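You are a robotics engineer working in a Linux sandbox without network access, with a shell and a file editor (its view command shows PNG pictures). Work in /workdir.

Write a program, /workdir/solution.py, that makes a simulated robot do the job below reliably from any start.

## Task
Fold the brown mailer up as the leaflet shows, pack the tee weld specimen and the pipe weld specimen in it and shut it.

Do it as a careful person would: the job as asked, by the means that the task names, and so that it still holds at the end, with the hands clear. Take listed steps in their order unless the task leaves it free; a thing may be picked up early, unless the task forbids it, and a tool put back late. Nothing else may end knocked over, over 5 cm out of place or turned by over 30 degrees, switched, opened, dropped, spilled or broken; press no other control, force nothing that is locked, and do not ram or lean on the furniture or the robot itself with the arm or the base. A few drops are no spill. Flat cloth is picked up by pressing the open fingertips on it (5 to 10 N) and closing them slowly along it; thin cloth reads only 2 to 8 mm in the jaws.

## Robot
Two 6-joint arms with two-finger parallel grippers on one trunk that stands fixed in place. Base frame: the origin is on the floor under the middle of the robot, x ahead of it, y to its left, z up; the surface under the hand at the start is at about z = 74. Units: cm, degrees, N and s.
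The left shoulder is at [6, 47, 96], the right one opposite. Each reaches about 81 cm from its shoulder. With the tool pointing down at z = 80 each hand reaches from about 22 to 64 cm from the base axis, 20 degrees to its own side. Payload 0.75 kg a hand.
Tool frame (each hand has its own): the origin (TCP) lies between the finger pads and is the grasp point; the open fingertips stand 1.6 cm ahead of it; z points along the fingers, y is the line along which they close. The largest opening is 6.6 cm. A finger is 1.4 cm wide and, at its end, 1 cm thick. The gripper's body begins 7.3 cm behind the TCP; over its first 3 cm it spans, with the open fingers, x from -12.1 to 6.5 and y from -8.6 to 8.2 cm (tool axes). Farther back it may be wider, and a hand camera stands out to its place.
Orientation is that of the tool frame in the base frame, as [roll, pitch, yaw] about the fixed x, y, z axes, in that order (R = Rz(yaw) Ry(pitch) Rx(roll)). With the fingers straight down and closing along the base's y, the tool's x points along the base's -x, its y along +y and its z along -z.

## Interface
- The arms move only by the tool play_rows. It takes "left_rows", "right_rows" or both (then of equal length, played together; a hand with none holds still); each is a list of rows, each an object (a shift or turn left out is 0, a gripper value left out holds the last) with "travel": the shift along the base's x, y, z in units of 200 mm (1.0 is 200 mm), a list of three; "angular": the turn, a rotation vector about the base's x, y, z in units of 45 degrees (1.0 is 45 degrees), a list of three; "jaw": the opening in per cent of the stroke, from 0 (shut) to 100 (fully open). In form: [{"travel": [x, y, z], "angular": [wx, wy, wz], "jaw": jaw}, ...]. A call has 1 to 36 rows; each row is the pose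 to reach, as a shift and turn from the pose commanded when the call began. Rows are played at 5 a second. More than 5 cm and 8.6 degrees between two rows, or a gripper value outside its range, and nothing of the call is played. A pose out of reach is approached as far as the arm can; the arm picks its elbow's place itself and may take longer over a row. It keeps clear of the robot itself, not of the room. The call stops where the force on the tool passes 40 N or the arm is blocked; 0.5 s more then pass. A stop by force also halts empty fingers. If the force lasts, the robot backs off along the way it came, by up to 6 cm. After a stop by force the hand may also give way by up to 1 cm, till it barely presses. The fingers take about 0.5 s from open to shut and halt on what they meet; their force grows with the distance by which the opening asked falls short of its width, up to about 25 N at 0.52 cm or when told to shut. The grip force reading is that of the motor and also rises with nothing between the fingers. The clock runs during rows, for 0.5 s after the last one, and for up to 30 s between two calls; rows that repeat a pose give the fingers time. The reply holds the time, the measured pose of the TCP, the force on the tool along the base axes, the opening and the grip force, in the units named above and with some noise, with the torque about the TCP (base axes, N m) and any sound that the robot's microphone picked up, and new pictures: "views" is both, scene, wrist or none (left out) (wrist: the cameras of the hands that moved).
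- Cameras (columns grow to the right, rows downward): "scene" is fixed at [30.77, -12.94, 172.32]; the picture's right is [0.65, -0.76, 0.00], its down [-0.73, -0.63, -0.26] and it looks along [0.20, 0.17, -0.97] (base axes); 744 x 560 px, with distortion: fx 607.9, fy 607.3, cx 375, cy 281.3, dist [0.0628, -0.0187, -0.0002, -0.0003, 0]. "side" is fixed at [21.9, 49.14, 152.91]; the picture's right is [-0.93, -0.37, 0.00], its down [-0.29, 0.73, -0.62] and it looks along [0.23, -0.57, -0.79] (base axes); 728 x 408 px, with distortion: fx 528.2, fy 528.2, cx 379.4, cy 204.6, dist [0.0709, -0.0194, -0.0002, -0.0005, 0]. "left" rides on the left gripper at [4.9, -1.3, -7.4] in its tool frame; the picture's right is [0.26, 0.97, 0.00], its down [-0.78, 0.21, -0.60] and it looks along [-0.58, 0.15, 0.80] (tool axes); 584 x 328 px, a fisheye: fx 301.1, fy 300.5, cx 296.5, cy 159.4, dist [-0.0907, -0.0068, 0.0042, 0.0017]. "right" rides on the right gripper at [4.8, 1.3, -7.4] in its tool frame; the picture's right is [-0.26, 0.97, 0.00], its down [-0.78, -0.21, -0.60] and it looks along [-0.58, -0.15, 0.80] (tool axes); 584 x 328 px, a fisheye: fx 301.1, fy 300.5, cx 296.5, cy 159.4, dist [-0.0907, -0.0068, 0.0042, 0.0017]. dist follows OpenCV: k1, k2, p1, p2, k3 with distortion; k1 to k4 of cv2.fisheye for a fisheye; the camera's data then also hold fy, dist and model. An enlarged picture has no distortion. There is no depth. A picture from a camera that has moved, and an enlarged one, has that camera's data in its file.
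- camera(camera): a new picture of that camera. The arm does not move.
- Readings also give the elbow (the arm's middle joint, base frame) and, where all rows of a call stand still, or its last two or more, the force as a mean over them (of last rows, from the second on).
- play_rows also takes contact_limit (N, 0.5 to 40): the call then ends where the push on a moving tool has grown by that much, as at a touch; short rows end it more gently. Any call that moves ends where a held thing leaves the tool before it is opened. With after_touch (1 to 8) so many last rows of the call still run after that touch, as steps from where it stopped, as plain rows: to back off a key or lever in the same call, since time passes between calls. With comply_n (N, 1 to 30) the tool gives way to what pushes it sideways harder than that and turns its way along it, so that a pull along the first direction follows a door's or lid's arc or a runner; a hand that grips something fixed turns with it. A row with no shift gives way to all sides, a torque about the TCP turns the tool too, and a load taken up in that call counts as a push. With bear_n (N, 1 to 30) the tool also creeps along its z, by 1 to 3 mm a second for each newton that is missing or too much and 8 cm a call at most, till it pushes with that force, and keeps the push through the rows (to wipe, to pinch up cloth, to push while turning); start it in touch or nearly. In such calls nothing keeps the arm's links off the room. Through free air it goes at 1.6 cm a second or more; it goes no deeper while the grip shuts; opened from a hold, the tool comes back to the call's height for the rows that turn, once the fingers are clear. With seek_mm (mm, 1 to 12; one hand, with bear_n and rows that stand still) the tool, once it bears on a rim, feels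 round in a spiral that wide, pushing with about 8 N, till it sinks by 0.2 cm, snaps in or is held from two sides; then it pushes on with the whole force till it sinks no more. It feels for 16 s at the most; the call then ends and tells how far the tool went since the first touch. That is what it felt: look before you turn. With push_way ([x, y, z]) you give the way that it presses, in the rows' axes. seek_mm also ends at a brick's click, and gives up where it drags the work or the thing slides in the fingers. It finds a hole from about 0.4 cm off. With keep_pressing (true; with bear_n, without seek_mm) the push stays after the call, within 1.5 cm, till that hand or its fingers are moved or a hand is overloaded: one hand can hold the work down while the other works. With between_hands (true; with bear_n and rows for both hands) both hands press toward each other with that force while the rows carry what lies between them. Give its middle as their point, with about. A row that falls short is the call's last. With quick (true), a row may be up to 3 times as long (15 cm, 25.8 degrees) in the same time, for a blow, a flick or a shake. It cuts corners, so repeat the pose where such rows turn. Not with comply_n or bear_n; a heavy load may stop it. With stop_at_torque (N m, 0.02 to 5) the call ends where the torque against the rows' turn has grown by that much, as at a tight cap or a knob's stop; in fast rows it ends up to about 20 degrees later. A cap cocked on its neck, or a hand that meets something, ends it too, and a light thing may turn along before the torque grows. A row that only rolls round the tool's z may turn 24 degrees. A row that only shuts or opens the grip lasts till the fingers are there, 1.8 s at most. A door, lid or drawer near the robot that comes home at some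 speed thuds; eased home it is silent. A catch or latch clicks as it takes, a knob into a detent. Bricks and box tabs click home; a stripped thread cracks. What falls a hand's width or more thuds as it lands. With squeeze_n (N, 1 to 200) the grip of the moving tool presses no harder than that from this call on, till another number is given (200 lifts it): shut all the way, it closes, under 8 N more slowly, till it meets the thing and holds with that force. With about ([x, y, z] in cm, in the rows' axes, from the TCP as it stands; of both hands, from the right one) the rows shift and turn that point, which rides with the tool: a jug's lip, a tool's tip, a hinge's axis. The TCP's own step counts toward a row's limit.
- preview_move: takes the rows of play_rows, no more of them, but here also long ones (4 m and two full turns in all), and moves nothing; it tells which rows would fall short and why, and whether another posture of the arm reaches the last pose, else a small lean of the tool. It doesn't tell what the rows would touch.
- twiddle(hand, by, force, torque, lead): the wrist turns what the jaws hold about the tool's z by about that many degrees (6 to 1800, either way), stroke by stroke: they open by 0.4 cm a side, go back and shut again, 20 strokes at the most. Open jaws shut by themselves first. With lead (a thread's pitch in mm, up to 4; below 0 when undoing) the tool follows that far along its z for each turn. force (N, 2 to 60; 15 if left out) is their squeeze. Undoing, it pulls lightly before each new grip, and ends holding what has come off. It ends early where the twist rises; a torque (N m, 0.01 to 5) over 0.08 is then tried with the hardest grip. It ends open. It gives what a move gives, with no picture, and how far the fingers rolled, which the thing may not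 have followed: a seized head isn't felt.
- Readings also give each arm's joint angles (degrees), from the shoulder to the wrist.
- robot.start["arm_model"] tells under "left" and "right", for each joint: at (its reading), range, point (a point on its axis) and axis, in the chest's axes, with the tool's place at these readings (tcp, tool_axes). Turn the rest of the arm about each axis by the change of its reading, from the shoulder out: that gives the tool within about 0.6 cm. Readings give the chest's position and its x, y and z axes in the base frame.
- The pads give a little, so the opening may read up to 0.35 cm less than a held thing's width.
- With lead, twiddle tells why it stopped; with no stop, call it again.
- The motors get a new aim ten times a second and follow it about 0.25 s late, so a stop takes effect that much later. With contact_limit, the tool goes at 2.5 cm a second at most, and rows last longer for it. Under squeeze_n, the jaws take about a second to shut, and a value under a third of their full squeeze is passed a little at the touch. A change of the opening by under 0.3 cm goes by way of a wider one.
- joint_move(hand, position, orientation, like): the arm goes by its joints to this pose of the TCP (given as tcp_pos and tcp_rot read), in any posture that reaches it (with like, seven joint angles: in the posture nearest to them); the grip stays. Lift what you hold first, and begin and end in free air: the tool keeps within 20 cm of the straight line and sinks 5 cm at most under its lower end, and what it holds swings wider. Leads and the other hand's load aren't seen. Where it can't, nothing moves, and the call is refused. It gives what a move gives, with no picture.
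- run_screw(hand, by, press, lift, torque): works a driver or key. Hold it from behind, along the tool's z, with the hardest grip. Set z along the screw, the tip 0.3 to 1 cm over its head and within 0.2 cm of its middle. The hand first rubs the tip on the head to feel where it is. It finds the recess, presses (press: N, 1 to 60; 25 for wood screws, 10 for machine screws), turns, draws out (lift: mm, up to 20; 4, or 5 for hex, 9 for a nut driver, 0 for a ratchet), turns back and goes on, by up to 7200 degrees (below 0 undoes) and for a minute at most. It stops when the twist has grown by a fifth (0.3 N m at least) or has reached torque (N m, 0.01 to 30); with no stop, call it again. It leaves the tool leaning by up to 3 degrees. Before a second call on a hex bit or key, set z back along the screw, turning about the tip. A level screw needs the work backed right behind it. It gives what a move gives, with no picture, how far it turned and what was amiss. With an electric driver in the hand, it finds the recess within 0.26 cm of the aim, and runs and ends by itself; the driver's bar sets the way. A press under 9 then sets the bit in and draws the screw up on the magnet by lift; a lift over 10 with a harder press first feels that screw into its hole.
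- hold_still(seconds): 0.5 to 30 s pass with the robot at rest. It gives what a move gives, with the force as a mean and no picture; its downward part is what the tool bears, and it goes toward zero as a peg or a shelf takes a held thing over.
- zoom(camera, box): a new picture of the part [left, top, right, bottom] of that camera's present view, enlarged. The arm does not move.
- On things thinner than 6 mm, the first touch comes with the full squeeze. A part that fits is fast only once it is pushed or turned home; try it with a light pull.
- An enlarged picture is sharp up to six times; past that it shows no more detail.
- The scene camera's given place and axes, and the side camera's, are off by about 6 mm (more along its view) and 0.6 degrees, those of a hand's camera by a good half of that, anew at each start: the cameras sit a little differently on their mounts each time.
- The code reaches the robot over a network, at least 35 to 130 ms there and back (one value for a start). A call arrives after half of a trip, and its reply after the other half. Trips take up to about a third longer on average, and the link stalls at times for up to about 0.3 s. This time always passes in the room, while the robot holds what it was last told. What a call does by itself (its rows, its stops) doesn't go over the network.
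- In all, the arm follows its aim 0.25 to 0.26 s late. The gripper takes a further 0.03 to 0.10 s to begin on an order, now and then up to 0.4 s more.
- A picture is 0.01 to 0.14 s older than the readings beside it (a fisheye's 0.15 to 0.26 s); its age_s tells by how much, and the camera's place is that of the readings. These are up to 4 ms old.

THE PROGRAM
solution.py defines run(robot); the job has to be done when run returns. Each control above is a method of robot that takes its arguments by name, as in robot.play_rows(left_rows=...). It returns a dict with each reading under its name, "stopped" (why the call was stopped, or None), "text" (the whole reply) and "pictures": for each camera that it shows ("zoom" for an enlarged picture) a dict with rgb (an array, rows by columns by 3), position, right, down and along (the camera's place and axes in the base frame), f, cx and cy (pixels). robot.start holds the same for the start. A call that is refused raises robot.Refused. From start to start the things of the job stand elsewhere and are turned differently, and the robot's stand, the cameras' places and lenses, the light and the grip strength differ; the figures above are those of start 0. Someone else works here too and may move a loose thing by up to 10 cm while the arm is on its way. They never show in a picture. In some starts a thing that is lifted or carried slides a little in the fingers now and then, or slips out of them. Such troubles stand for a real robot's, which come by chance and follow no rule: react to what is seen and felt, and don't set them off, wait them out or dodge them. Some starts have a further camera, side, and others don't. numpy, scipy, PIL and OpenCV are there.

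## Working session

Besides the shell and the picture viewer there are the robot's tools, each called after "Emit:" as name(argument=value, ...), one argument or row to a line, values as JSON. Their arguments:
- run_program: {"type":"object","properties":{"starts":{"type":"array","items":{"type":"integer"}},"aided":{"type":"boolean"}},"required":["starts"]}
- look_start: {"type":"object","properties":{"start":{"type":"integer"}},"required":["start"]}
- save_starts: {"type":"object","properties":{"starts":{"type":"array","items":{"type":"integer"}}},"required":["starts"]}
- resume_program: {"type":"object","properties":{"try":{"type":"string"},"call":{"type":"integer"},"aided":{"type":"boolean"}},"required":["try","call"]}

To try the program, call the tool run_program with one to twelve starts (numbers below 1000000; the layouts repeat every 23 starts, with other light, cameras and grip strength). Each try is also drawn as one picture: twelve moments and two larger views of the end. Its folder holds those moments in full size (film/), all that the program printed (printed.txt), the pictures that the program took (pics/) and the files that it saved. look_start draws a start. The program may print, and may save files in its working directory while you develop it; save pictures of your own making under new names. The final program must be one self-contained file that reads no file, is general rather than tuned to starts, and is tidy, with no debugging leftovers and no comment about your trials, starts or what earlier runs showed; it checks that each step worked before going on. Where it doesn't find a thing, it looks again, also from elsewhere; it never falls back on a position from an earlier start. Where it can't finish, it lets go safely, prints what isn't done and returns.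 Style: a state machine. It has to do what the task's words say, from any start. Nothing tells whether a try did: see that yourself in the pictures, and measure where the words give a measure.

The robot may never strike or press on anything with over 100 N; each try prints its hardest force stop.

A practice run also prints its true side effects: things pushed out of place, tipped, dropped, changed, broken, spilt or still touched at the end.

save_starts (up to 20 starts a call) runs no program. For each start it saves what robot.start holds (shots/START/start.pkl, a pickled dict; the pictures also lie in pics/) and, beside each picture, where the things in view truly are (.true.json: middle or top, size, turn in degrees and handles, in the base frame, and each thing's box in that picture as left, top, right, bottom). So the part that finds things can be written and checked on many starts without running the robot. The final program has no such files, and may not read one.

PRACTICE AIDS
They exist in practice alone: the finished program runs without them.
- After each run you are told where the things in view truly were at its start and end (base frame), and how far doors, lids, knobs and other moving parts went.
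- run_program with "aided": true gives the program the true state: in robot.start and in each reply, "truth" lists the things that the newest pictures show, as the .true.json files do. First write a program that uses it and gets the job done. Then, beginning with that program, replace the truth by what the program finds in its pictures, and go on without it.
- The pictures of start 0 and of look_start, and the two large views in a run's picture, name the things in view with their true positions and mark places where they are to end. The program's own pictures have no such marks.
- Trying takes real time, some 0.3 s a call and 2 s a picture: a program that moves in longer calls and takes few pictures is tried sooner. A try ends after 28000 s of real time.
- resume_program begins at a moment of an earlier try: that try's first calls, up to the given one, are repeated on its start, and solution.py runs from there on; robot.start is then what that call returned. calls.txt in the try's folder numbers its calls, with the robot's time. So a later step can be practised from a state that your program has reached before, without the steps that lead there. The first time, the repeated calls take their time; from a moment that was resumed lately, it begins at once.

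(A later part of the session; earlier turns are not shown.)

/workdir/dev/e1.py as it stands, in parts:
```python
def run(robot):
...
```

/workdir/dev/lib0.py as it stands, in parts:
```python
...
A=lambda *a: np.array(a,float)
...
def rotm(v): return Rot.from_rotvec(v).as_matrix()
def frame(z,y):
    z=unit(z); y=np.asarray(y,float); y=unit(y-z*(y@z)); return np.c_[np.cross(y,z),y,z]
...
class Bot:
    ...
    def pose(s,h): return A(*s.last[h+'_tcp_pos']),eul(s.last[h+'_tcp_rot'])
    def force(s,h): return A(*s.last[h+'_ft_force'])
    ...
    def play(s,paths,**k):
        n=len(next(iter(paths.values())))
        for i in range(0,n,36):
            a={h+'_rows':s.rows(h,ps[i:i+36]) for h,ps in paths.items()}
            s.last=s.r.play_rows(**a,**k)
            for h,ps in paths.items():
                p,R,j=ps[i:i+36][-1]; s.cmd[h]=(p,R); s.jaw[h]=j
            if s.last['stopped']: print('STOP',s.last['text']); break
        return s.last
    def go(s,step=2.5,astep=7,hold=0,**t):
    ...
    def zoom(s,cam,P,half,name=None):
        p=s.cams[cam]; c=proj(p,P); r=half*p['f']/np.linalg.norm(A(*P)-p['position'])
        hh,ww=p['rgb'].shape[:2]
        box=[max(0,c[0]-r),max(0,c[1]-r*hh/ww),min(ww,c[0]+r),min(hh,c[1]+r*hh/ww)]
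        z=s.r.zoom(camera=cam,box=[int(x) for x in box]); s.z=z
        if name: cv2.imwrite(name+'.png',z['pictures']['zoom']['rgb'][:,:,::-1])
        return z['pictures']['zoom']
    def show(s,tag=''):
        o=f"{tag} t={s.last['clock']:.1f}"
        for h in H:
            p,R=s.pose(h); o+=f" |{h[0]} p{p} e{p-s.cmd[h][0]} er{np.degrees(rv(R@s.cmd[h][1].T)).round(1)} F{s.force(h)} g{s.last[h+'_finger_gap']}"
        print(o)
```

Emit:
run_program(
  starts=[20],
)

```text
start 20: the program ran to its end; ended at 19 s after 21 calls; force stops 0; side effects: none; picture: runs/005_start20/film.png
truly, at the start (base frame, cm): brown mailer middle [33.4, -0.6, 74.1], turned -79.0 degrees; tee weld specimen middle [50.9, -30.0, 74.8], turned -18.0 degrees; brown mailer inside top [33.8, -0.5, 74.3], turned -79.0 degrees; pipe weld specimen middle [54.5, 23.5, 74.8], turned 116.0 degrees; brown mailer right inner wall middle [37.1, -19.0, 74.1], turned to -0.0 degrees (shut 90.0, open 0.0); brown mailer right wall top middle [36.5, -15.9, 74.1], turned to -0.0 degrees (shut 90.0, open 0.0); brown mailer left back ear middle [38.9, 12.0, 74.1], turned to 0.0 degrees (shut 90.0, open 0.0); brown mailer right outer wall middle [35.8, -12.6, 74.1], turned to -0.0 degrees (shut 90.0, open 0.0); brown mailer left lid wing middle [47.1, 12.7, 74.1], turned to 0.0 degrees (shut 90.0, open 0.0); brown mailer left outer wall middle [30.9, 11.5, 74.1], turned to -0.0 degrees (shut 90.0, open 0.0); brown mailer left wall top middle [30.3, 14.7, 74.1], turned to -0.0 degrees (shut 90.0, open 0.0); brown mailer right back ear middle [43.4, -10.0, 74.1], turned to 0.0 degrees (shut 90.0, open 0.0); brown mailer right front ear middle [27.8, -13.2, 74.1], turned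 to -0.0 degrees (shut 90.0, open 0.0); brown mailer left inner wall middle [29.6, 17.8, 74.1], turned to -0.0 degrees (shut 90.0, open 0.0); brown mailer back wall middle [41.3, 1.0, 74.1], turned to -0.0 degrees (shut 90.0, open 0.0); brown mailer lid middle [49.1, 2.6, 74.1], turned to -0.0 degrees (shut 90.0, open 0.0)
truly, at the end (base frame, cm): brown mailer middle [33.4, -0.6, 74.1], turned -79.0 degrees; tee weld specimen middle [50.9, -30.0, 74.8], turned -18.0 degrees; brown mailer inside top [33.8, -0.5, 74.3], turned -79.0 degrees; pipe weld specimen middle [54.5, 23.5, 74.8], turned 116.0 degrees; monitor power key middle [44.2, -74.4, 102.2], slid to -0.0 (shut 0.0, open 0.2); brown mailer back wall middle [41.3, 1.0, 74.1], turned to -0.0 degrees (shut 90.0, open 0.0); brown mailer lid middle [49.1, 2.6, 74.1], turned to -0.0 degrees (shut 90.0, open 0.0); brown mailer right back ear middle [43.4, -10.0, 74.1], turned to 0.0 degrees (shut 90.0, open 0.0); brown mailer left back ear middle [38.9, 12.0, 74.1], turned to 0.0 degrees (shut 90.0, open 0.0); brown mailer right outer wall middle [35.8, -12.6, 74.1], turned to -0.0 degrees (shut 90.0, open 0.0); brown mailer front wall middle [25.5, -2.2, 74.1], turned to 0.0 degrees (shut 90.0, open 0.0); brown mailer left outer wall middle [30.9, 11.5, 74.1], turned to -0.0 degrees (shut 90.0, open 0.0); brown mailer right lid wing middle [51.2, -7.5, 74.1], turned to 0.0 degrees (shut 90.0, open 0.0); brown mailer left lid wing middle [47.1, 12.7, 74.1], turned to 0.0 degrees (shut 90.0, open 0.0); brown mailer right wall top middle [36.5, -15.9, 74.1], turned to -0.0 degrees (shut 90.0, open 0.0); brown mailer right inner wall middle [37.1, -19.0, 74.1], turned to -0.0 degrees (shut 90.0, open 0.0)
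truly, parts that move: brown mailer right inner wall turns from 90 (shut) to 0 (open) degrees: -0 at the start, -0 to -0 on the way, -0 at the end; brown mailer right wall top turns from 90 (shut) to 0 (open) degrees: -0 at the start, -0 to -0 on the way, -0 at the end; brown mailer left back ear turns from 90 (shut) to 0 (open) degrees: 0 at the start, 0 to 0 on the way, 0 at the end; brown mailer right outer wall turns from 90 (shut) to 0 (open) degrees: -0 at the start, -0 to -0 on the way, -0 at the end; brown mailer left lid wing turns from 90 (shut) to 0 (open) degrees: 0 at the start, 0 to 0 on the way, 0 at the end; brown mailer left outer wall turns from 90 (shut) to 0 (open) degrees: -0 at the start, -0 to -0 on the way, -0 at the end; brown mailer left wall top turns from 90 (shut) to 0 (open) degrees: -0 at the start, -0 to -0 on the way, -0 at the end; brown mailer right back ear turns from 90 (shut) to 0 (open) degrees: 0 at the start, 0 to 0 on the way, 0 at the end
13, -0.06]
right_finger_gap: 6.6
right_gripper_force: 0.1
right_joint angles: [4.5, -10.3, 0.0, 114.1, -0.6, 78.1, 4.4]
right_elbow: [6.48, -47.07, 126.76]
chest position: [0.01, -0.01, 95.98]
chest axes: [[1.0, 0.0, 0.0], [0.0, 1.0, 0.0], [0.0, 0.0, 1.0]]
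 t=11.1 |l p[ 38.1   -0.14 106.22] e[ 0.1  -0.14 -1.78] er[ 1.4  1.4 -0.1] F[ 5.8 -6.1 -1.8] g6.58 |r p[ 34.92 -44.95  99.45] e[-0.08  0.05 -0.55] er[-0.2  1.2  0. ] F[6.5 0.4 0.6] g6.6
 t=13.0 |l p[ 38.1   -0.13 106.25] e[ 0.1  -0.13 -1.75] er[ 1.4  1.4 -0.1] F[ 2.5 -3.2 -2.5] g0.02 |r p[ 34.91 -44.95  99.45] e[-0.09  0.05 -0.55] er[-0.2  1.2  0. ] F[5.4 0.9 0.4] g6.6
clock: 15.2
left_tcp_pos: [38.11, -0.12, 106.27]
left_tcp_rot: [150.0, 65.5, 57.0]
left_ft_force: [6.4, -4.3, -1.2]
left_torque: [0.05, 0.01, -0.23]
left_finger_gap: 0.02
left_gripper_force: 25.3
left_joint angles: [41.4, 17.2, 0.0, 91.1, 78.1, 46.1, -108.5]
left_elbow: [17.13, 37.29, 122.73]
right_tcp_pos: [34.9, -44.95, 99.45]
right_tcp_rot: [-179.2, -1.8, -179.9]
right_ft_force: [4.9, 0.4, 0.3]
right_torque: [0.0, 0.09, -0.03]
right_finger_gap: 6.6
right_gripper_force: 0.0
right_joint angles: [4.5, -10.3, 0.0, 114.2, -0.6, 78.1, 4.4]
right_elbow: [6.48, -47.07, 126.76]
chest position: [0.01, -0.01, 95.98]
chest axes: [[1.0, 0.0, 0.0], [0.0, 1.0, 0.0], [0.0, 0.0, 1.0]]
 t=16.9 |l p[ 38.11  -0.13 106.32] e[ 0.11 -0.13 -1.68] er[1.3 1.4 0. ] F[ 4.2 -3.  -1.6] g6.6 |r p[ 34.89 -44.96  99.46] e[-0.11  0.04 -0.54] er[-0.2  1.2  0. ] F[ 4.3  0.8 -0.3] g6.6
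 t=18.8 |l p[ 38.1   -0.12 106.34] e[ 0.1  -0.12 -1.66] er[ 1.3  0.9 -0.3] F[ 4.1 -3.8 -0.8] g0.02 |r p[ 34.88 -44.96  99.46] e[-0.12  0.04 -0.54] er[-0.2  1.2  0. ] F[4.7 1.9 0.9] g6.6
clock: 18.8
left_tcp_pos: [38.1, -0.12, 106.34]
left_tcp_rot: [148.7, 65.2, 55.6]
left_ft_force: [4.1, -3.8, -0.8]
left_mean force: [3.99, -3.74, -1.08]
left_torque: [0.12, -0.11, 0.06]
left_finger_gap: 0.02
left_gripper_force: 25.6
left_joint angles: [41.4, 17.2, 0.0, 91.1, 78.1, 46.1, -109.1]
left_elbow: [17.13, 37.29, 122.73]
right_tcp_pos: [34.88, -44.96, 99.46]
right_tcp_rot: [-179.2, -1.8, -179.9]
right_ft_force: [4.7, 1.9, 0.9]
right_mean force: [4.53, 0.48, -0.06]
right_torque: [0.03, 0.04, -0.02]
right_finger_gap: 6.6
right_gripper_force: 0.1
right_joint angles: [4.5, -10.4, 0.0, 114.2, -0.6, 78.0, 4.4]
right_elbow: [6.48, -47.07, 126.76]
left joints allow a turn about the tool's z of: [60.0, -280.0]
chest position: [0.01, -0.01, 95.98]
chest axes: [[1.0, 0.0, 0.0], [0.0, 1.0, 0.0], [0.0, 0.0, 1.0]]
```

```bash
cd /workdir; d=$(ls -d runs/* | tail -1); ls $d; cat $d/calls.txt
```

```text
a0.png
a100.png
aw.png
b0.png
b100.png
bw.png
c0.png
c100.png
calls.txt
cw.png
film
film.png
pics
printed.txt
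solution.py
1 1.6 s joint_move
2 3.9 s joint_move
3 5.2 s play_rows
4 5.3 s zoom
5 7.2 s play_rows
6 7.2 s zoom
7 7.3 s zoom
8 9.3 s joint_move
9 11.1 s play_rows
10 11.2 s zoom
11 13.0 s play_rows
12 13.1 s zoom
13 13.2 s zoom
14 15.2 s joint_move
15 16.9 s play_rows
16 17.0 s zoom
17 18.8 s play_rows
18 18.9 s zoom
19 19.0 s zoom
20 19.2 s camera
21 19.3 s zoom
```

```bash
cd /workdir; cat > dev/mont.py <<'E'
import sys,glob,cv2,numpy as np,os
# mont.py RUN cols width names...
def rd(run):
    ds=sorted(glob.glob('/workdir/runs/*'))
    return ds[int(run)] if run.startswith('-') else [d for d in ds if int(os.path.basename(d).split('_')[0])==int(run)][0]
d=rd(sys.argv[1]); cols=int(sys.argv[2]); W=int(sys.argv[3])
fs=[f for n in sys.argv[4:] for f in sorted(glob.glob(f'{d}/{n}.png')+glob.glob(f'{d}/{n}.jpg'))]
ims=[]
for f in fs:
    im=cv2.imread(f); im=cv2.resize(im,(W,int(im.shape[0]*W/im.shape[1])),interpolation=cv2.INTER_AREA)
    cv2.putText(im,os.path.basename(f)[:-4],(4,16),0,0.55,(0,0,255),2); ims.append(im)
rows=[]
for i in range(0,len(ims),cols):
    r=ims[i:i+cols]; Hh=max(x.shape[0] for x in r)
    r=[np.pad(x,((0,Hh-x.shape[0]),(0,0),(0,0))) for x in r]
    r+= [np.zeros_like(r[0])]*(cols-len(r)); rows.append(np.hstack(r))
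cv2.imwrite('/workdir/w/a.png',np.vstack(rows)); print(d,len(fs))
E
python3 dev/mont.py -1 3 620 a100 a0 aw b100 b0 bw pics/020_left pics/021_zoom 'pics/*left' 
```

```text
/workdir/runs/005_start20 9
```

View /workdir/w/a.png

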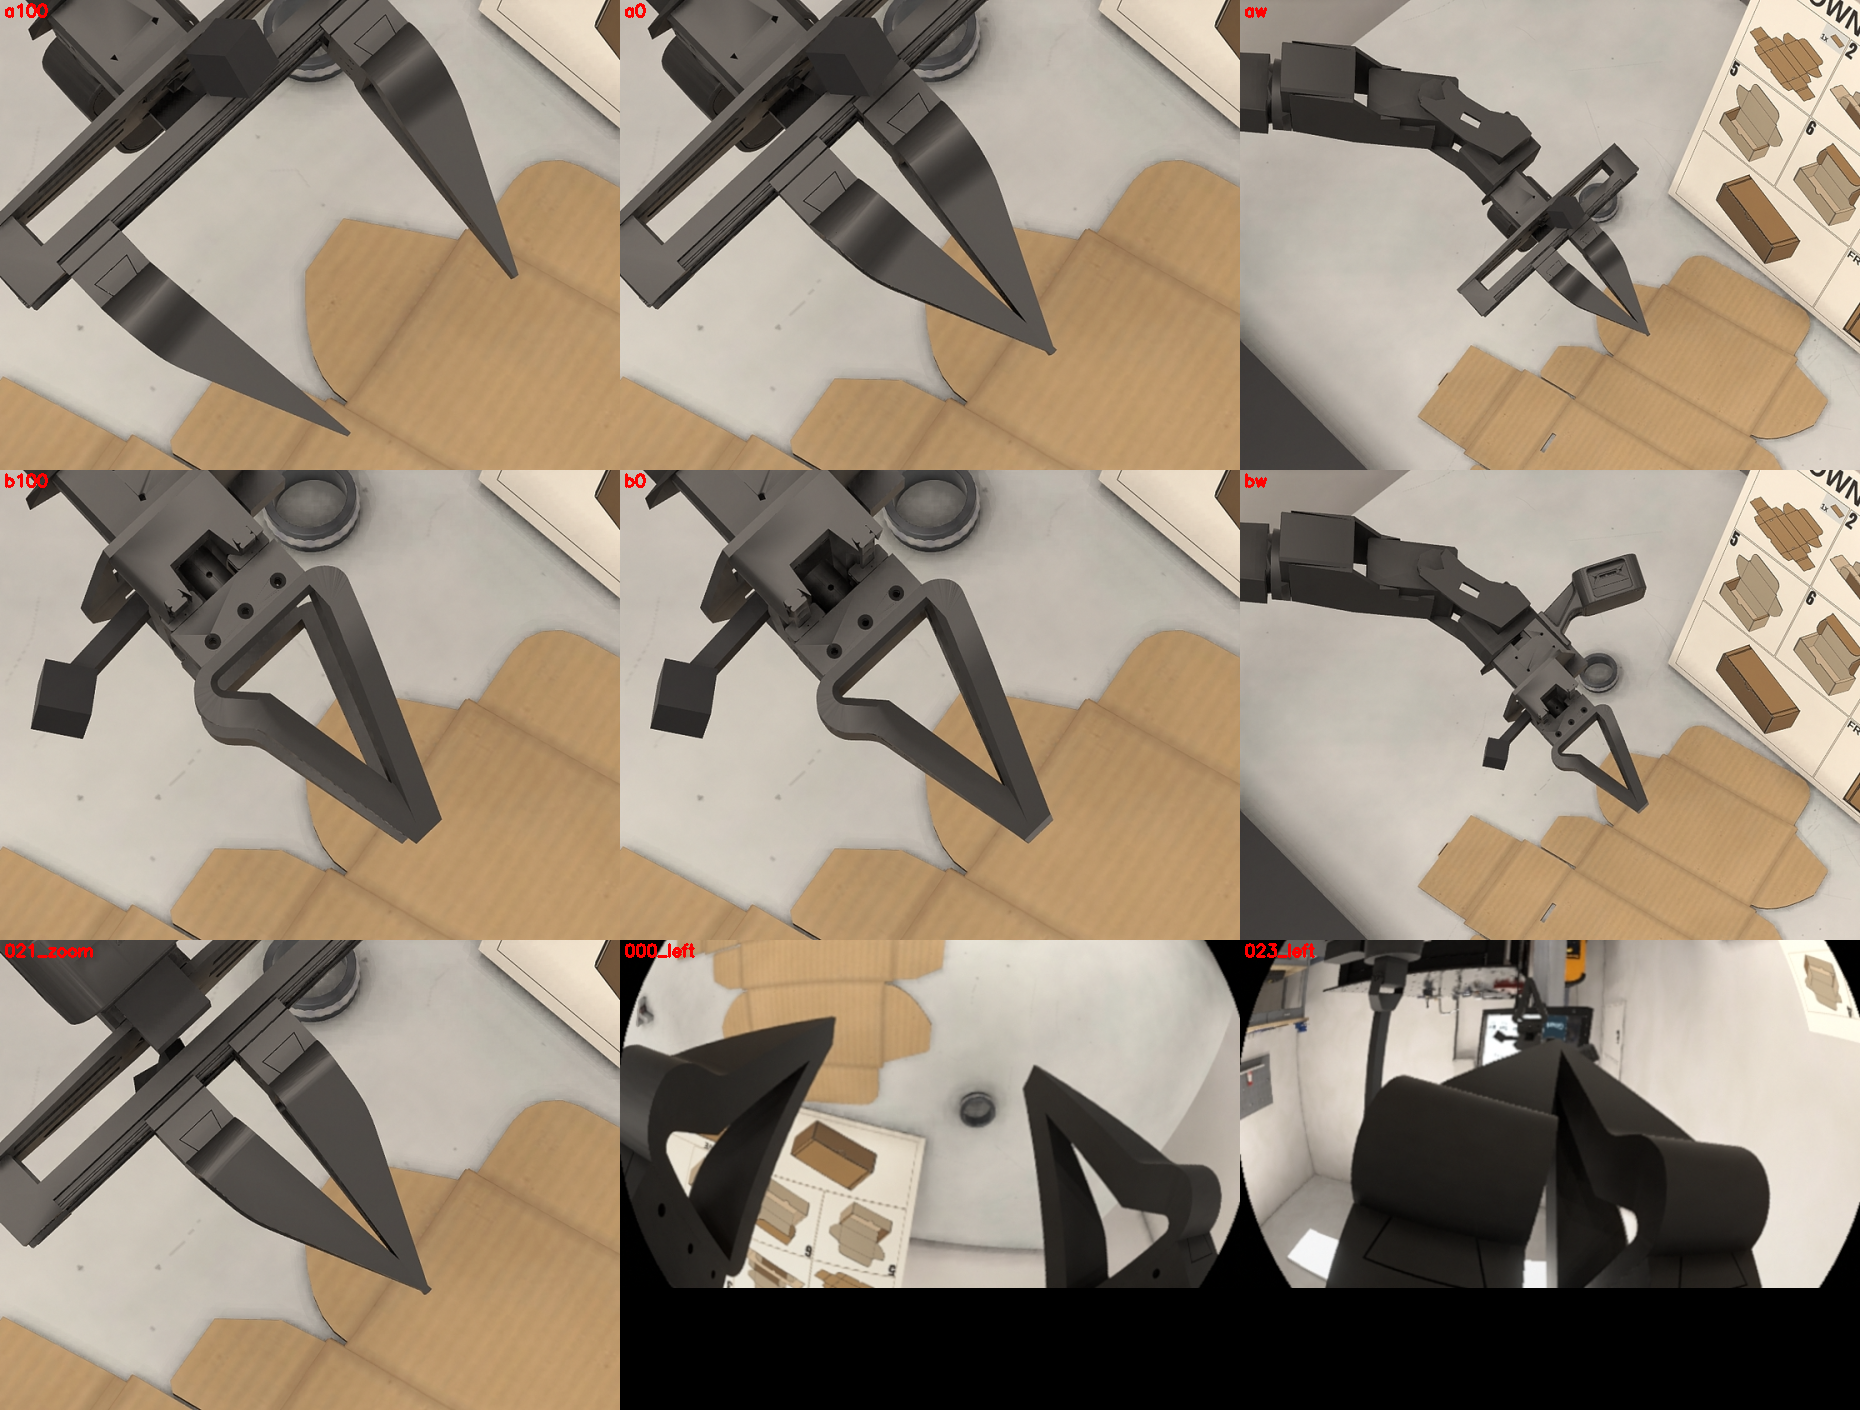

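```bash
cd /workdir; cat >> dev/lib0.py <<'E'
LOG=open('log.txt','w')
def print(*a):
    LOG.write(' '.join(str(x) for x in a)+'\n'); LOG.flush()
def boxframe(r):
    t=[t for t in r['truth'] if t['name']=='brown mailer'][0]
    a=np.radians(t['yaw']); return A(t['centre'][0],t['centre'][1],74),rotm(A(0,0,a))
def ang(r):
    o=''
    for t in sorted(r['truth'],key=lambda t:t['name']):
        if t['name']=='brown mailer': o+=f"[{t['centre']} {t['yaw']} {t['tilt']}] "
        elif 'mailer' in t['name'] and 'now' in t: o+=''.join(w[0] if w!='lid' else 'L' for w in t['name'].split()[2:])+f"={t['now']:.0f} "
    return o
E
cat > dev/e2.py <<'E'
def run(robot):
    b=Bot(robot); c,B=boxframe(robot.start)
    W=lambda *p: c+B@A(*p)
    def ori(t,az):  # tip leans toward azimuth az by t
        t,az=np.radians([t,az]); d=A(np.cos(az),np.sin(az),0)
        return frame(B@(d*np.sin(t)+A(0,0,-np.cos(t))),B@d if az!=0 else -B@d)
    def tip(h,P,R,j,side=0): # tcp for tip position
        return (P-R@A(0,side*j/100*3.3,1.6),R,j)
    RL=ori(25,0); RR=ori(45,180)
    b.go(left=tip('left',W(-4,0,8),RL,0),right=tip('right',W(24,2.5,6),RR,100,-1),hold=2); b.show('above')
    for z in (3,2,1.5,1,0.5,0,-0.5,-1):
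        b.go(left=tip('left',W(-4,0,z),RL,0),right=tip('right',W(24,2.5,z),RR,100,-1),hold=2); b.show(f'z{z}')
        print('   tips',(b.pose('left')[0]+b.pose('left')[1]@A(0,0,1.6)-c)@B,(b.pose('right')[0]+b.pose('right')[1]@A(0,-3.3,1.6)-c)@B)
    b.zoom('side',W(20,0,0),10,'s0'); print(ang(b.z))
    for i,x in enumerate((22,21,20,19,18)):
        b.go(step=0.5,right=tip('right',W(x,2.5,0),RR,100,-1),hold=1,views='wrist'); b.show(f'x{x}'); print(ang(b.last))
        print('   tips',(b.pose('right')[0]+b.pose('right')[1]@A(0,-3.3,1.6)-c)@B)
        b.zoom('scene',W(20,0,0),10,f's{i+1}'); print(ang(b.z))
E
cat dev/lib0.py dev/e2.py > solution.py
```

```text
(no output)
```

Emit:
run_program(
  starts=[0],
  aided=true,
)

```text
start 0: the program ran to its end; ended at 20 s after 20 calls; force stops 1, the hardest at 41 N; side effects: lab box is still touched; picture: runs/006_start0/film.png
truly, at the start (base frame, cm): brown mailer middle [35.8, 0.3, 74.1], turned -89.0 degrees; tee weld specimen middle [47.6, -25.2, 74.8], turned -33.0 degrees; brown mailer inside top [36.2, 0.3, 74.3], turned -89.0 degrees; pipe weld specimen middle [61.1, 22.3, 74.8], turned 99.0 degrees; brown mailer right wall top middle [36.1, -15.3, 74.1], turned to -0.0 degrees (shut 90.0, open 0.0); brown mailer right outer wall middle [36.1, -12.0, 74.1], turned to -0.0 degrees (shut 90.0, open 0.0); brown mailer right front ear middle [28.1, -11.1, 74.1], turned to -0.0 degrees (shut 90.0, open 0.0); brown mailer right inner wall middle [36.2, -18.5, 74.1], turned to 0.0 degrees (shut 90.0, open 0.0); brown mailer left wall top middle [35.5, 15.8, 74.1], turned to -0.0 degrees (shut 90.0, open 0.0); brown mailer left outer wall middle [35.6, 12.6, 74.1], turned to -0.0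 degrees (shut 90.0, open 0.0); brown mailer right back ear middle [44.0, -10.8, 74.1], turned to 0.0 degrees (shut 90.0, open 0.0); brown mailer left front ear middle [27.7, 11.3, 74.1], turned to -0.0 degrees (shut 90.0, open 0.0); brown mailer left inner wall middle [35.5, 19.0, 74.1], turned to -0.0 degrees (shut 90.0, open 0.0); brown mailer front wall middle [27.8, 0.1, 74.1], turned to -0.0 degrees (shut 90.0, open 0.0); brown mailer left back ear middle [43.6, 11.7, 74.1], turned to 0.0 degrees (shut 90.0, open 0.0); brown mailer back wall middle [44.0, 0.4, 74.1], turned to -0.0 degrees (shut 90.0, open 0.0)
truly, at the end (base frame, cm): brown mailer middle [36.0, 0.0, 74.1], turned -89.0 degrees; tee weld specimen middle [47.6, -25.2, 74.8], turned -33.0 degrees; brown mailer inside top [36.4, 0.0, 74.3], turned -89.0 degrees; pipe weld specimen middle [61.1, 22.3, 74.8], turned 99.0 degrees; brown mailer right wall top middle [36.3, -15.6, 74.2], turned to -0.0 degrees (shut 90.0, open 0.0); brown mailer right inner wall middle [36.4, -18.8, 74.2], turned to -0.0 degrees (shut 90.0, open 0.0); brown mailer right outer wall middle [36.3, -12.3, 74.2], turned to 0.2 degrees (shut 90.0, open 0.0); brown mailer left outer wall middle [35.7, 12.3, 74.2], turned to 0.0 degrees (shut 90.0, open 0.0); brown mailer front wall middle [27.9, -0.2, 74.2], turned to 0.0 degrees (shut 90.0, open 0.0); brown mailer right back ear middle [44.2, -11.1, 74.2], turned to 0.0 degrees (shut 90.0, open 0.0); brown mailer back wall middle [44.1, 0.2, 74.1], turned to 0.0 degrees (shut 90.0, open 0.0); brown mailer left front ear middle [27.8, 11.1, 74.2], turned to 0.0 degrees (shut 90.0, open 0.0); brown mailer left back ear middle [43.7, 11.4, 74.2], turned to 0.0 degrees (shut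 90.0, open 0.0); brown mailer left wall top middle [35.7, 15.6, 74.2], turned to -0.0 degrees (shut 90.0, open 0.0); brown mailer right front ear middle [28.3, -11.4, 74.2], turned to 0.0 degrees (shut 90.0, open 0.0); brown mailer left inner wall middle [35.6, 18.8, 74.2], turned to -0.0 degrees (shut 90.0, open 0.0)
truly, parts that move: brown mailer right wall top turns from 90 (shut) to 0 (open) degrees: -0 at the start, -0 to -0 on the way, -0 at the end; brown mailer right outer wall turns from 90 (shut) to 0 (open) degrees: -0 at the start, -0 to 0.2 on the way, 0.2 at the end; brown mailer right front ear turns from 90 (shut) to 0 (open) degrees: -0 at the start, -0 to -0 on the way, 0 at the end; brown mailer right inner wall turns from 90 (shut) to 0 (open) degrees: 0 at the start, 0 to 0 on the way, -0 at the end; brown mailer left wall top turns from 90 (shut) to 0 (open) degrees: -0 at the start, -0 to -0 on the way, -0 at the end; brown mailer left outer wall turns from 90 (shut) to 0 (open) degrees: -0 at the start, -0 to -0 on the way, 0 at the end; brown mailer right back ear turns from 90 (shut) to 0 (open) degrees: 0 at the start, 0 to 0 on the way, 0 at the end; brown mailer left front ear turns from 90 (shut) to 0 (open) degrees: -0 at the start, -0 to -0 on the way, 0 at the end
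```

```bash
cd /workdir; d=$(ls -d runs/* | tail -1); cat $d/log.txt; python3 dev/mont.py -1 4 480 's?' 'pics/*_right'
```

```text
above t=3.1 |l p[35.51  4.99 83.84] e[-0.21  0.01  0.39] er[-0.3 -0.3  0.3] F[ 1.5 -1.   4.2] g0.0 |r p[ 38.61 -22.44  83.94] e[-0.09  0.01  0.48] er[ 0.4 -0.2 -0.5] F[1.4 1.  4.1] g6.61
z3 t=4.4 |l p[35.47  5.06 78.96] e[-0.25  0.08  0.51] er[-0.5 -0.4  0.2] F[ 1.9 -1.8  4.8] g0.0 |r p[ 38.41 -22.38  81.03] e[-0.29  0.07  0.57] er[ 0.7  0.  -0.3] F[ 1.9 -1.   3.4] g6.61
   tips [-4.08 -0.23  3.52] [23.88  2.21  3.55]
z2 t=5.6 |l p[35.48  5.17 77.86] e[-0.24  0.19  0.41] er[-0.3 -0.3  0.2] F[-0.6  1.5  4.3] g0.0 |r p[ 38.29 -22.42  79.94] e[-0.41  0.03  0.48] er[ 0.6  0.4 -0.4] F[-1.8 -0.8  5.9] g6.61
   tips [-4.19 -0.22  2.41] [23.93  2.06  2.46]
z1.5 t=6.8 |l p[35.5   5.15 77.4 ] e[-0.22  0.17  0.45] er[-0.4 -0.3  0.2] F[0.4 0.9 3.7] g0.0 |r p[ 38.22 -22.45  79.35] e[-0.48  0.    0.39] er[ 0.5  0.5 -0.3] F[-4.1 -2.5  5.1] g6.61
   tips [-4.17 -0.21  1.95] [23.96  1.99  1.87]
z1 t=8.0 |l p[35.48  5.17 76.79] e[-0.24  0.19  0.34] er[-0.3 -0.3  0.3] F[-1.1 -0.1  4.8] g0.0 |r p[ 38.15 -22.42  78.91] e[-0.55  0.03  0.45] er[ 0.6  0.5 -0.2] F[-4.2 -1.1  5.1] g6.61
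   tips [-4.19 -0.22  1.34] [23.92  1.92  1.43]
z0.5 t=9.1 |l p[35.51  5.21 76.27] e[-0.21  0.23  0.32] er[-0.4 -0.4  0.2] F[ 0.  -0.1  4.4] g0.0 |r p[ 38.15 -22.45  78.41] e[-0.55  0.    0.45] er[ 0.5  0.6 -0.2] F[-5.8 -1.7  5.3] g6.61
   tips [-4.23 -0.19  0.82] [23.96  1.91  0.94]
z0 t=10.3 |l p[35.55  5.19 76.01] e[-0.17  0.21  0.56] er[-0.6 -0.4  0.3] F[-2.1  2.5  8.6] g0.0 |r p[ 38.18 -22.52  78.17] e[-0.52 -0.07  0.71] er[ 0.7  0.9 -0.7] F[-10.2  -6.9  15.6] g6.48
   tips [-4.2  -0.15  0.57] [24.02  1.91  0.69]
z-0.5 t=11.5 |l p[35.63  5.13 75.9 ] e[-0.09  0.15  0.95] er[-0.8 -0.4  0.4] F[-5.6  8.1 15.2] g0.0 |r p[ 38.28 -22.59  78.14] e[-0.42 -0.14  1.18] er[ 1.1  1.4 -1.3] F[-14.4  -9.8  26. ] g6.37
   tips [-4.14 -0.07  0.46] [24.06  1.97  0.65]
STOP clock: 12.5
left_tcp_pos: [35.66, 4.99, 75.96]
left_tcp_rot: [-153.9, 0.5, -178.5]
left_ft_force: [-0.9, 1.3, 2.7]
left_mean force: [-5.89, 8.12, 16.85]
left_torque: [-0.05, -0.14, 0.12]
left_finger_gap: 0.0
left_gripper_force: 19.6
left_joint angles: [48.6, 39.1, 0.0, 97.1, 36.5, 27.8, 19.7]
left_elbow: [21.7, 29.65, 115.62]
right_tcp_pos: [38.35, -22.57, 78.21]
right_tcp_rot: [133.5, -2.1, 178.9]
right_ft_force: [1.2, -1.9, 4.1]
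right_mean force: [-18.44, -13.97, 34.79]
right_torque: [-0.41, 0.06, -0.01]
right_finger_gap: 6.47
right_gripper_force: 0.1
right_joint angles: [17.0, 30.8, 0.0, 122.2, 79.1, 45.3, -49.3]
right_elbow: [25.7, -41.09, 118.8]
left joints allow a turn about the tool's z of: [190.0, -150.0]
right joints allow a turn about the tool's z of: [220.0, -120.0]
chest position: [-0.02, -0.01, 96.0]
chest axes: [[1.0, 0.0, 0.0003], [0.0, 1.0, -0.0001], [-0.0003, 0.0001, 1.0]]
stops so far: 1, the hardest at 41 N
stopped in row 3 (right hand): the force on the tool passed its limit at 41 N (the readings are from after the stop); the commanded pose is now the measured one
z-1 t=12.5 |l p[35.66  4.99 75.96] e[-0.06  0.01  1.51] er[-1.1 -0.5  0.5] F[-0.9  1.3  2.7] g0.0 |r p[ 38.35 -22.57  78.21] e[-0.35 -0.12  1.75] er[ 1.5  2.1 -2.1] F[ 1.2 -1.9  4.1] g6.47
   tips [-3.99 -0.04  0.52] [24.02  1.98  0.72]
[[36.0, 0.0, 74.1] -89.0 0] bw=0 fw=0 lbe=0 lfe=0 liw=-0 low=0 lwt=-0 rbe=0 rfe=0 riw=-0 row=0 rwt=-0 
x22 t=14.4 |l p[35.66  4.97 76.  ] e[-0.06 -0.01  1.55] er[-1.1 -0.5  0.5] F[-0.2  0.4  1.8] g0.0 |r p[ 37.9  -20.86  78.4 ] e[-0.76 -0.41  0.94] er[ 0.9  2.6 -1.7] F[-0.1 -1.1 -6. ] g6.62
[[36.0, 0.0, 74.1] -89.0 0] bw=0 fw=0 lbe=0 lfe=0 liw=-0 low=0 lwt=-0 rbe=0 rfe=0 riw=-0 row=0 rwt=-0 
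   tips [22.34  1.54  0.92]
[[36.0, 0.0, 74.1] -89.0 0] bw=0 fw=0 lbe=0 lfe=0 liw=-0 low=0 lwt=-0 rbe=0 rfe=0 riw=-0 row=0 rwt=-0 
x21 t=15.9 |l p[35.66  4.97 76.01] e[-0.06 -0.01  1.56] er[-1.1 -0.5  0.5] F[-0.7  1.2  1.3] g0.0 |r p[ 37.91 -19.94  78.59] e[-0.74 -0.49  1.13] er[ 0.9  2.2 -1.5] F[-0.6 -2.5 -3.2] g6.62
[[36.0, 0.0, 74.1] -89.0 0] bw=0 fw=0 lbe=0 lfe=0 liw=-0 low=0 lwt=-0 rbe=0 rfe=0 riw=-0 row=0 rwt=-0 
   tips [21.42  1.59  1.11]
[[36.0, 0.0, 74.1] -89.0 0] bw=0 fw=0 lbe=0 lfe=0 liw=-0 low=0 lwt=-0 rbe=0 rfe=0 riw=-0 row=0 rwt=-0 
x20 t=17.2 |l p[35.66  4.99 76.02] e[-0.06  0.01  1.57] er[-1.1 -0.5  0.5] F[-0.7  1.3  1. ] g0.0 |r p[ 38.02 -18.9   78.86] e[-0.61 -0.45  1.4 ] er[ 1.1  1.9 -1.6] F[-3.7 -0.9 -0.1] g6.62
[[36.0, 0.0, 74.1] -89.0 0] bw=0 fw=0 lbe=0 lfe=0 liw=-0 low=0 lwt=-0 rbe=0 rfe=0 riw=-0 row=0 rwt=-0 
   tips [20.37  1.74  1.37]
[[36.0, 0.0, 74.1] -89.0 0] bw=0 fw=0 lbe=0 lfe=0 liw=-0 low=0 lwt=-0 rbe=0 rfe=0 riw=-0 row=0 rwt=-0 
x19 t=18.5 |l p[35.66  4.98 76.03] e[-0.06  0.    1.58] er[-1.1 -0.5  0.5] F[-0.2  0.7  1.9] g0.0 |r p[ 38.04 -17.9   79.03] e[-0.57 -0.45  1.57] er[ 1.1  1.5 -1.5] F[-3.6 -3.8  2.9] g6.62
[[36.0, 0.0, 74.1] -89.0 0] bw=0 fw=0 lbe=0 lfe=0 liw=-0 low=0 lwt=-0 rbe=0 rfe=0 riw=-0 row=0 rwt=-0 
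   tips [19.37  1.8   1.54]
[[36.0, 0.0, 74.1] -89.0 0] bw=0 fw=0 lbe=0 lfe=0 liw=-0 low=0 lwt=-0 rbe=0 rfe=0 riw=-0 row=0 rwt=-0 
x18 t=20.0 |l p[35.66  4.98 76.04] e[-0.06  0.    1.59] er[-1.1 -0.5  0.4] F[-0.3  0.1  1.9] g0.0 |r p[ 38.08 -16.86  79.17] e[-0.51 -0.41  1.71] er[ 1.2  1.4 -1.5] F[-4.5 -4.5  3.6] g6.62
[[36.0, 0.0, 74.1] -89.0 0] bw=0 fw=0 lbe=0 lfe=0 liw=-0 low=0 lwt=-0 rbe=0 rfe=0 riw=-0 row=0 rwt=-0 
   tips [18.32  1.87  1.68]
[[36.0, 0.0, 74.1] -89.0 0] bw=0 fw=0 lbe=0 lfe=0 liw=-0 low=0 lwt=-0 rbe=0 rfe=0 riw=-0 row=0 rwt=-0 
/workdir/runs/006_start0 12
```

View /workdir/w/a.png

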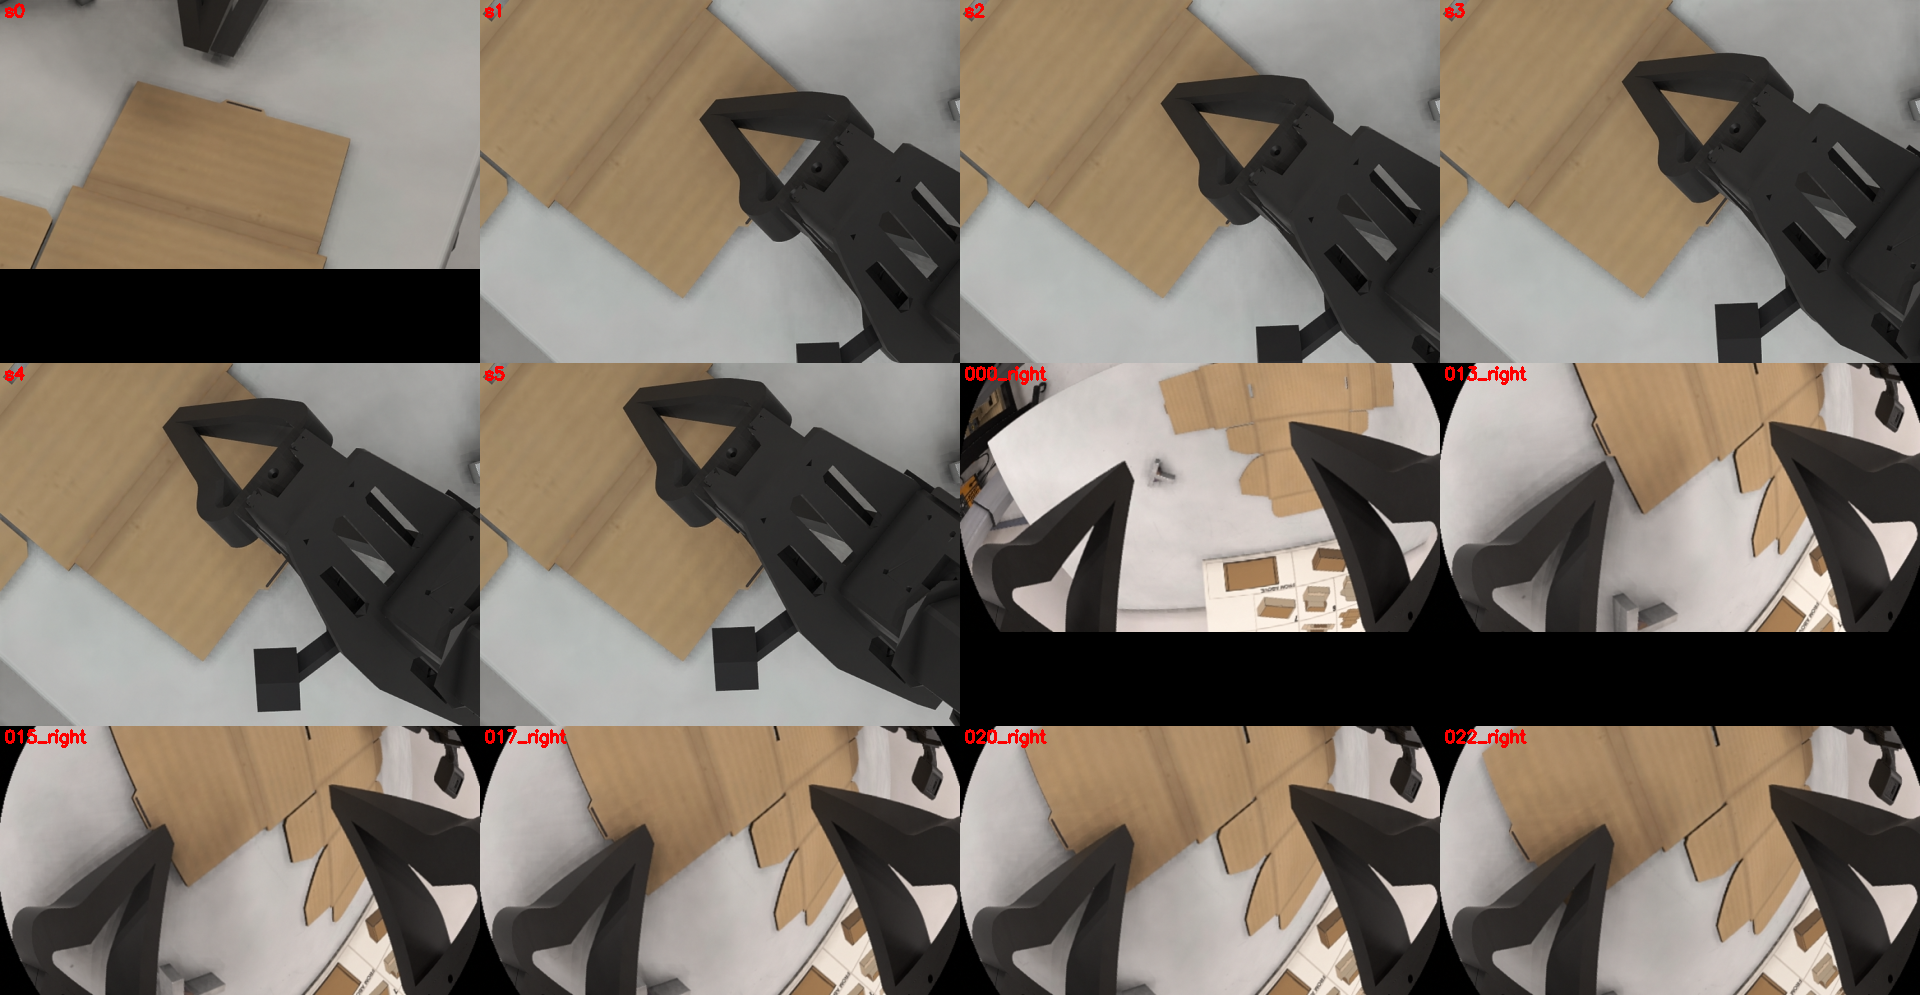

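```bash
cd /workdir; python3 - <<'E'
s=open('dev/lib0.py').read()
s=s.replace("""            if s.last['stopped']: print('STOP',s.last['text']); break
""","""            if s.last['stopped'] or 'commanded pose is now' in s.last['text']:
                print('STOP',s.last['stopped'],'|',s.last['text'].split('\\n')[-1])
                if 'commanded pose is now' in s.last['text']:
                    for h in paths: s.cmd[h]=s.pose(h)
                break
""")
s+='''
class Exp(Bot):
    def __init__(s,robot,c=None,B=None):
        super().__init__(robot)
        s.c,s.B=boxframe(robot.start) if c is None else (c,B)
    def W(s,*p): return s.c+s.B@A(*p)
    def ori(s,t,az,flip=1):
        t,az=np.radians([t,az]); d=A(np.cos(az),np.sin(az),0)
        return frame(s.B@(d*np.sin(t)+A(0,0,-np.cos(t))),flip*s.B@d)
    def tip(s,P,R,j,side=0): return (s.W(*P)-R@A(0,side*j/100*3.3,1.6),R,j)
    def tipnow(s,h,side=0):
        p,R=s.pose(h); return (p+R@A(0,side*s.last[h+'_finger_gap']/2,1.6)-s.c)@s.B
    def rel(s,h,d,**k):
        j=k.pop('j',None)
        return s.go(**{h:(s.cmd[h][0]+s.B@A(*d),None,j)},**k)
    def sh(s,tag,h,side=0):
        print(f"{tag} t={s.last['clock']:.1f} {h[0]} tip{s.tipnow(h,side)} e{(s.pose(h)[0]-s.cmd[h][0])@s.B} F{s.force(h)@s.B} g{s.last[h+'_finger_gap']}")
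'''
open('dev/lib0.py','w').write(s)
E
cat > dev/e2.py <<'E'
def run(robot):
    b=Exp(robot)
    RL=b.ori(25,0,-1)
    b.go(left=b.tip((-4,0,3),RL,0),right=b.tip((24,2.5,6),b.ori(45,180),100,-1),hold=2)
    b.rel('left',(0,0,-4),step=0.3,contact_limit=5); b.sh('touch','left')
    b.rel('left',(0,0,-0.6),hold=1); b.sh('press','left')
    for t in (55,45,30,15,0):
        RR=b.ori(t,180)
        b.go(right=b.tip((23.2,2.5,2),RR,100 if t>10 else 0,-1),hold=1)
        b.rel('right',(0,0,-3),step=0.3,contact_limit=4); b.sh(f'--- {t} touch','right',-1)
        b.rel('right',(0,0,-0.4),hold=1); b.sh('press','right',-1)
        for i in range(3):
            b.rel('right',(-1,0,0),step=0.3,views='wrist' if i>0 else 'none'); b.sh('slide','right',-1)
        print(ang(b.last))
        b.rel('right',(-0.2,0,1.5),step=0.3,views='wrist'); b.sh('lift','right',-1)
        print(ang(b.last))
        b.go(right=b.tip((24,2.5,2),RR,100,-1),hold=1,views='wrist'); print(ang(b.last))
E
cat dev/lib0.py dev/e2.py > solution.py
```

```text
(no output)
```

Emit:
run_program(
  starts=[0],
  aided=true,
)

```text
start 0: the program ran to its end; ended at 63 s after 43 calls; force stops 0; side effects: lab box is still touched; picture: runs/007_start0/film.png
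truly, at the start (base frame, cm): brown mailer middle [35.8, 0.3, 74.1], turned -89.0 degrees; tee weld specimen middle [47.6, -25.2, 74.8], turned -33.0 degrees; brown mailer inside top [36.2, 0.3, 74.3], turned -89.0 degrees; pipe weld specimen middle [61.1, 22.3, 74.8], turned 99.0 degrees; brown mailer right wall top middle [36.1, -15.3, 74.1], turned to -0.0 degrees (shut 90.0, open 0.0); brown mailer right outer wall middle [36.1, -12.0, 74.1], turned to -0.0 degrees (shut 90.0, open 0.0); brown mailer right front ear middle [28.1, -11.1, 74.1], turned to -0.0 degrees (shut 90.0, open 0.0); brown mailer right inner wall middle [36.2, -18.5, 74.1], turned to 0.0 degrees (shut 90.0, open 0.0); brown mailer left wall top middle [35.5, 15.8, 74.1], turned to -0.0 degrees (shut 90.0, open 0.0); brown mailer left outer wall middle [35.6, 12.6, 74.1], turned to -0.0 degrees (shut 90.0, open 0.0); brown mailer right back ear middle [44.0, -10.8, 74.1], turned to 0.0 degrees (shut 90.0, open 0.0); brown mailer left front ear middle [27.7, 11.3, 74.1], turned to -0.0 degrees (shut 90.0, open 0.0); brown mailer left inner wall middle [35.5, 19.0, 74.1], turned to -0.0 degrees (shut 90.0, open 0.0); brown mailer front wall middle [27.8, 0.1, 74.1], turned to -0.0 degrees (shut 90.0, open 0.0); brown mailer left back ear middle [43.6, 11.7, 74.1], turned to 0.0 degrees (shut 90.0, open 0.0); brown mailer back wall middle [44.0, 0.4, 74.1], turned to -0.0 degrees (shut 90.0, open 0.0)
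truly, at the end (base frame, cm): brown mailer middle [35.8, 0.9, 74.1], turned -90.0 degrees; tee weld specimen middle [47.6, -25.2, 74.8], turned -33.0 degrees; brown mailer inside top [36.2, 0.9, 74.3], turned -90.0 degrees; pipe weld specimen middle [61.1, 22.3, 74.8], turned 99.0 degrees; brown mailer left outer wall middle [35.7, 13.2, 74.2], turned to 0.0 degrees (shut 90.0, open 0.0); brown mailer front wall middle [27.7, 0.9, 74.1], turned to 0.0 degrees (shut 90.0, open 0.0); brown mailer back wall middle [43.9, 1.0, 74.1], turned to -0.0 degrees (shut 90.0, open 0.0); brown mailer left front ear middle [27.7, 12.1, 74.2], turned to 0.0 degrees (shut 90.0, open 0.0); brown mailer left back ear middle [43.7, 12.2, 74.2], turned to 0.0 degrees (shut 90.0, open 0.0); brown mailer left wall top middle [35.7, 16.5, 74.2], turned to 0.0 degrees (shut 90.0, open 0.0); brown mailer right inner wall middle [35.9, -17.8, 74.3], turned to 0.0 degrees (shut 90.0, open 0.0); brown mailer left inner wall middle [35.6, 19.7, 74.2], turned to -0.0 degrees (shut 90.0, open 0.0); brown mailer right wall top middle [35.9, -14.6, 74.2], turned to 0.0 degrees (shut 90.0, open 0.0); brown mailer right outer wall middle [35.9, -11.4, 74.2], turned to 0.6 degrees (shut 90.0, open 0.0); brown mailer right front ear middle [27.9, -10.4, 74.1], turned to 0.0 degrees (shut 90.0, open 0.0); brown mailer lid middle [51.8, 1.1, 74.1], turned to 0.0 degrees (shut 90.0, open 0.0)
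truly, parts that move: brown mailer right wall top turns from 90 (shut) to 0 (open) degrees: -0 at the start, -0 to 0.1 on the way, 0 at the end; brown mailer right outer wall turns from 90 (shut) to 0 (open) degrees: -0 at the start, -0 to 0.7 on the way, 0.6 at the end; brown mailer right front ear turns from 90 (shut) to 0 (open) degrees: -0 at the start, -0 to -0 on the way, 0 at the end; brown mailer right inner wall turns from 90 (shut) to 0 (open) degrees: 0 at the start, 0 to 0 on the way, 0 at the end; brown mailer left wall top turns from 90 (shut) to 0 (open) degrees: -0 at the start, -0 to -0 on the way, 0 at the end; brown mailer left outer wall turns from 90 (shut) to 0 (open) degrees: -0 at the start, -0 to -0 on the way, 0 at the end; brown mailer right back ear turns from 90 (shut) to 0 (open) degrees: 0 at the start, 0 to 0 on the way, 0 at the end; brown mailer left front ear turns from 90 (shut) to 0 (open) degrees: -0 at the start, -0 to -0 on the way, 0 at the end
```

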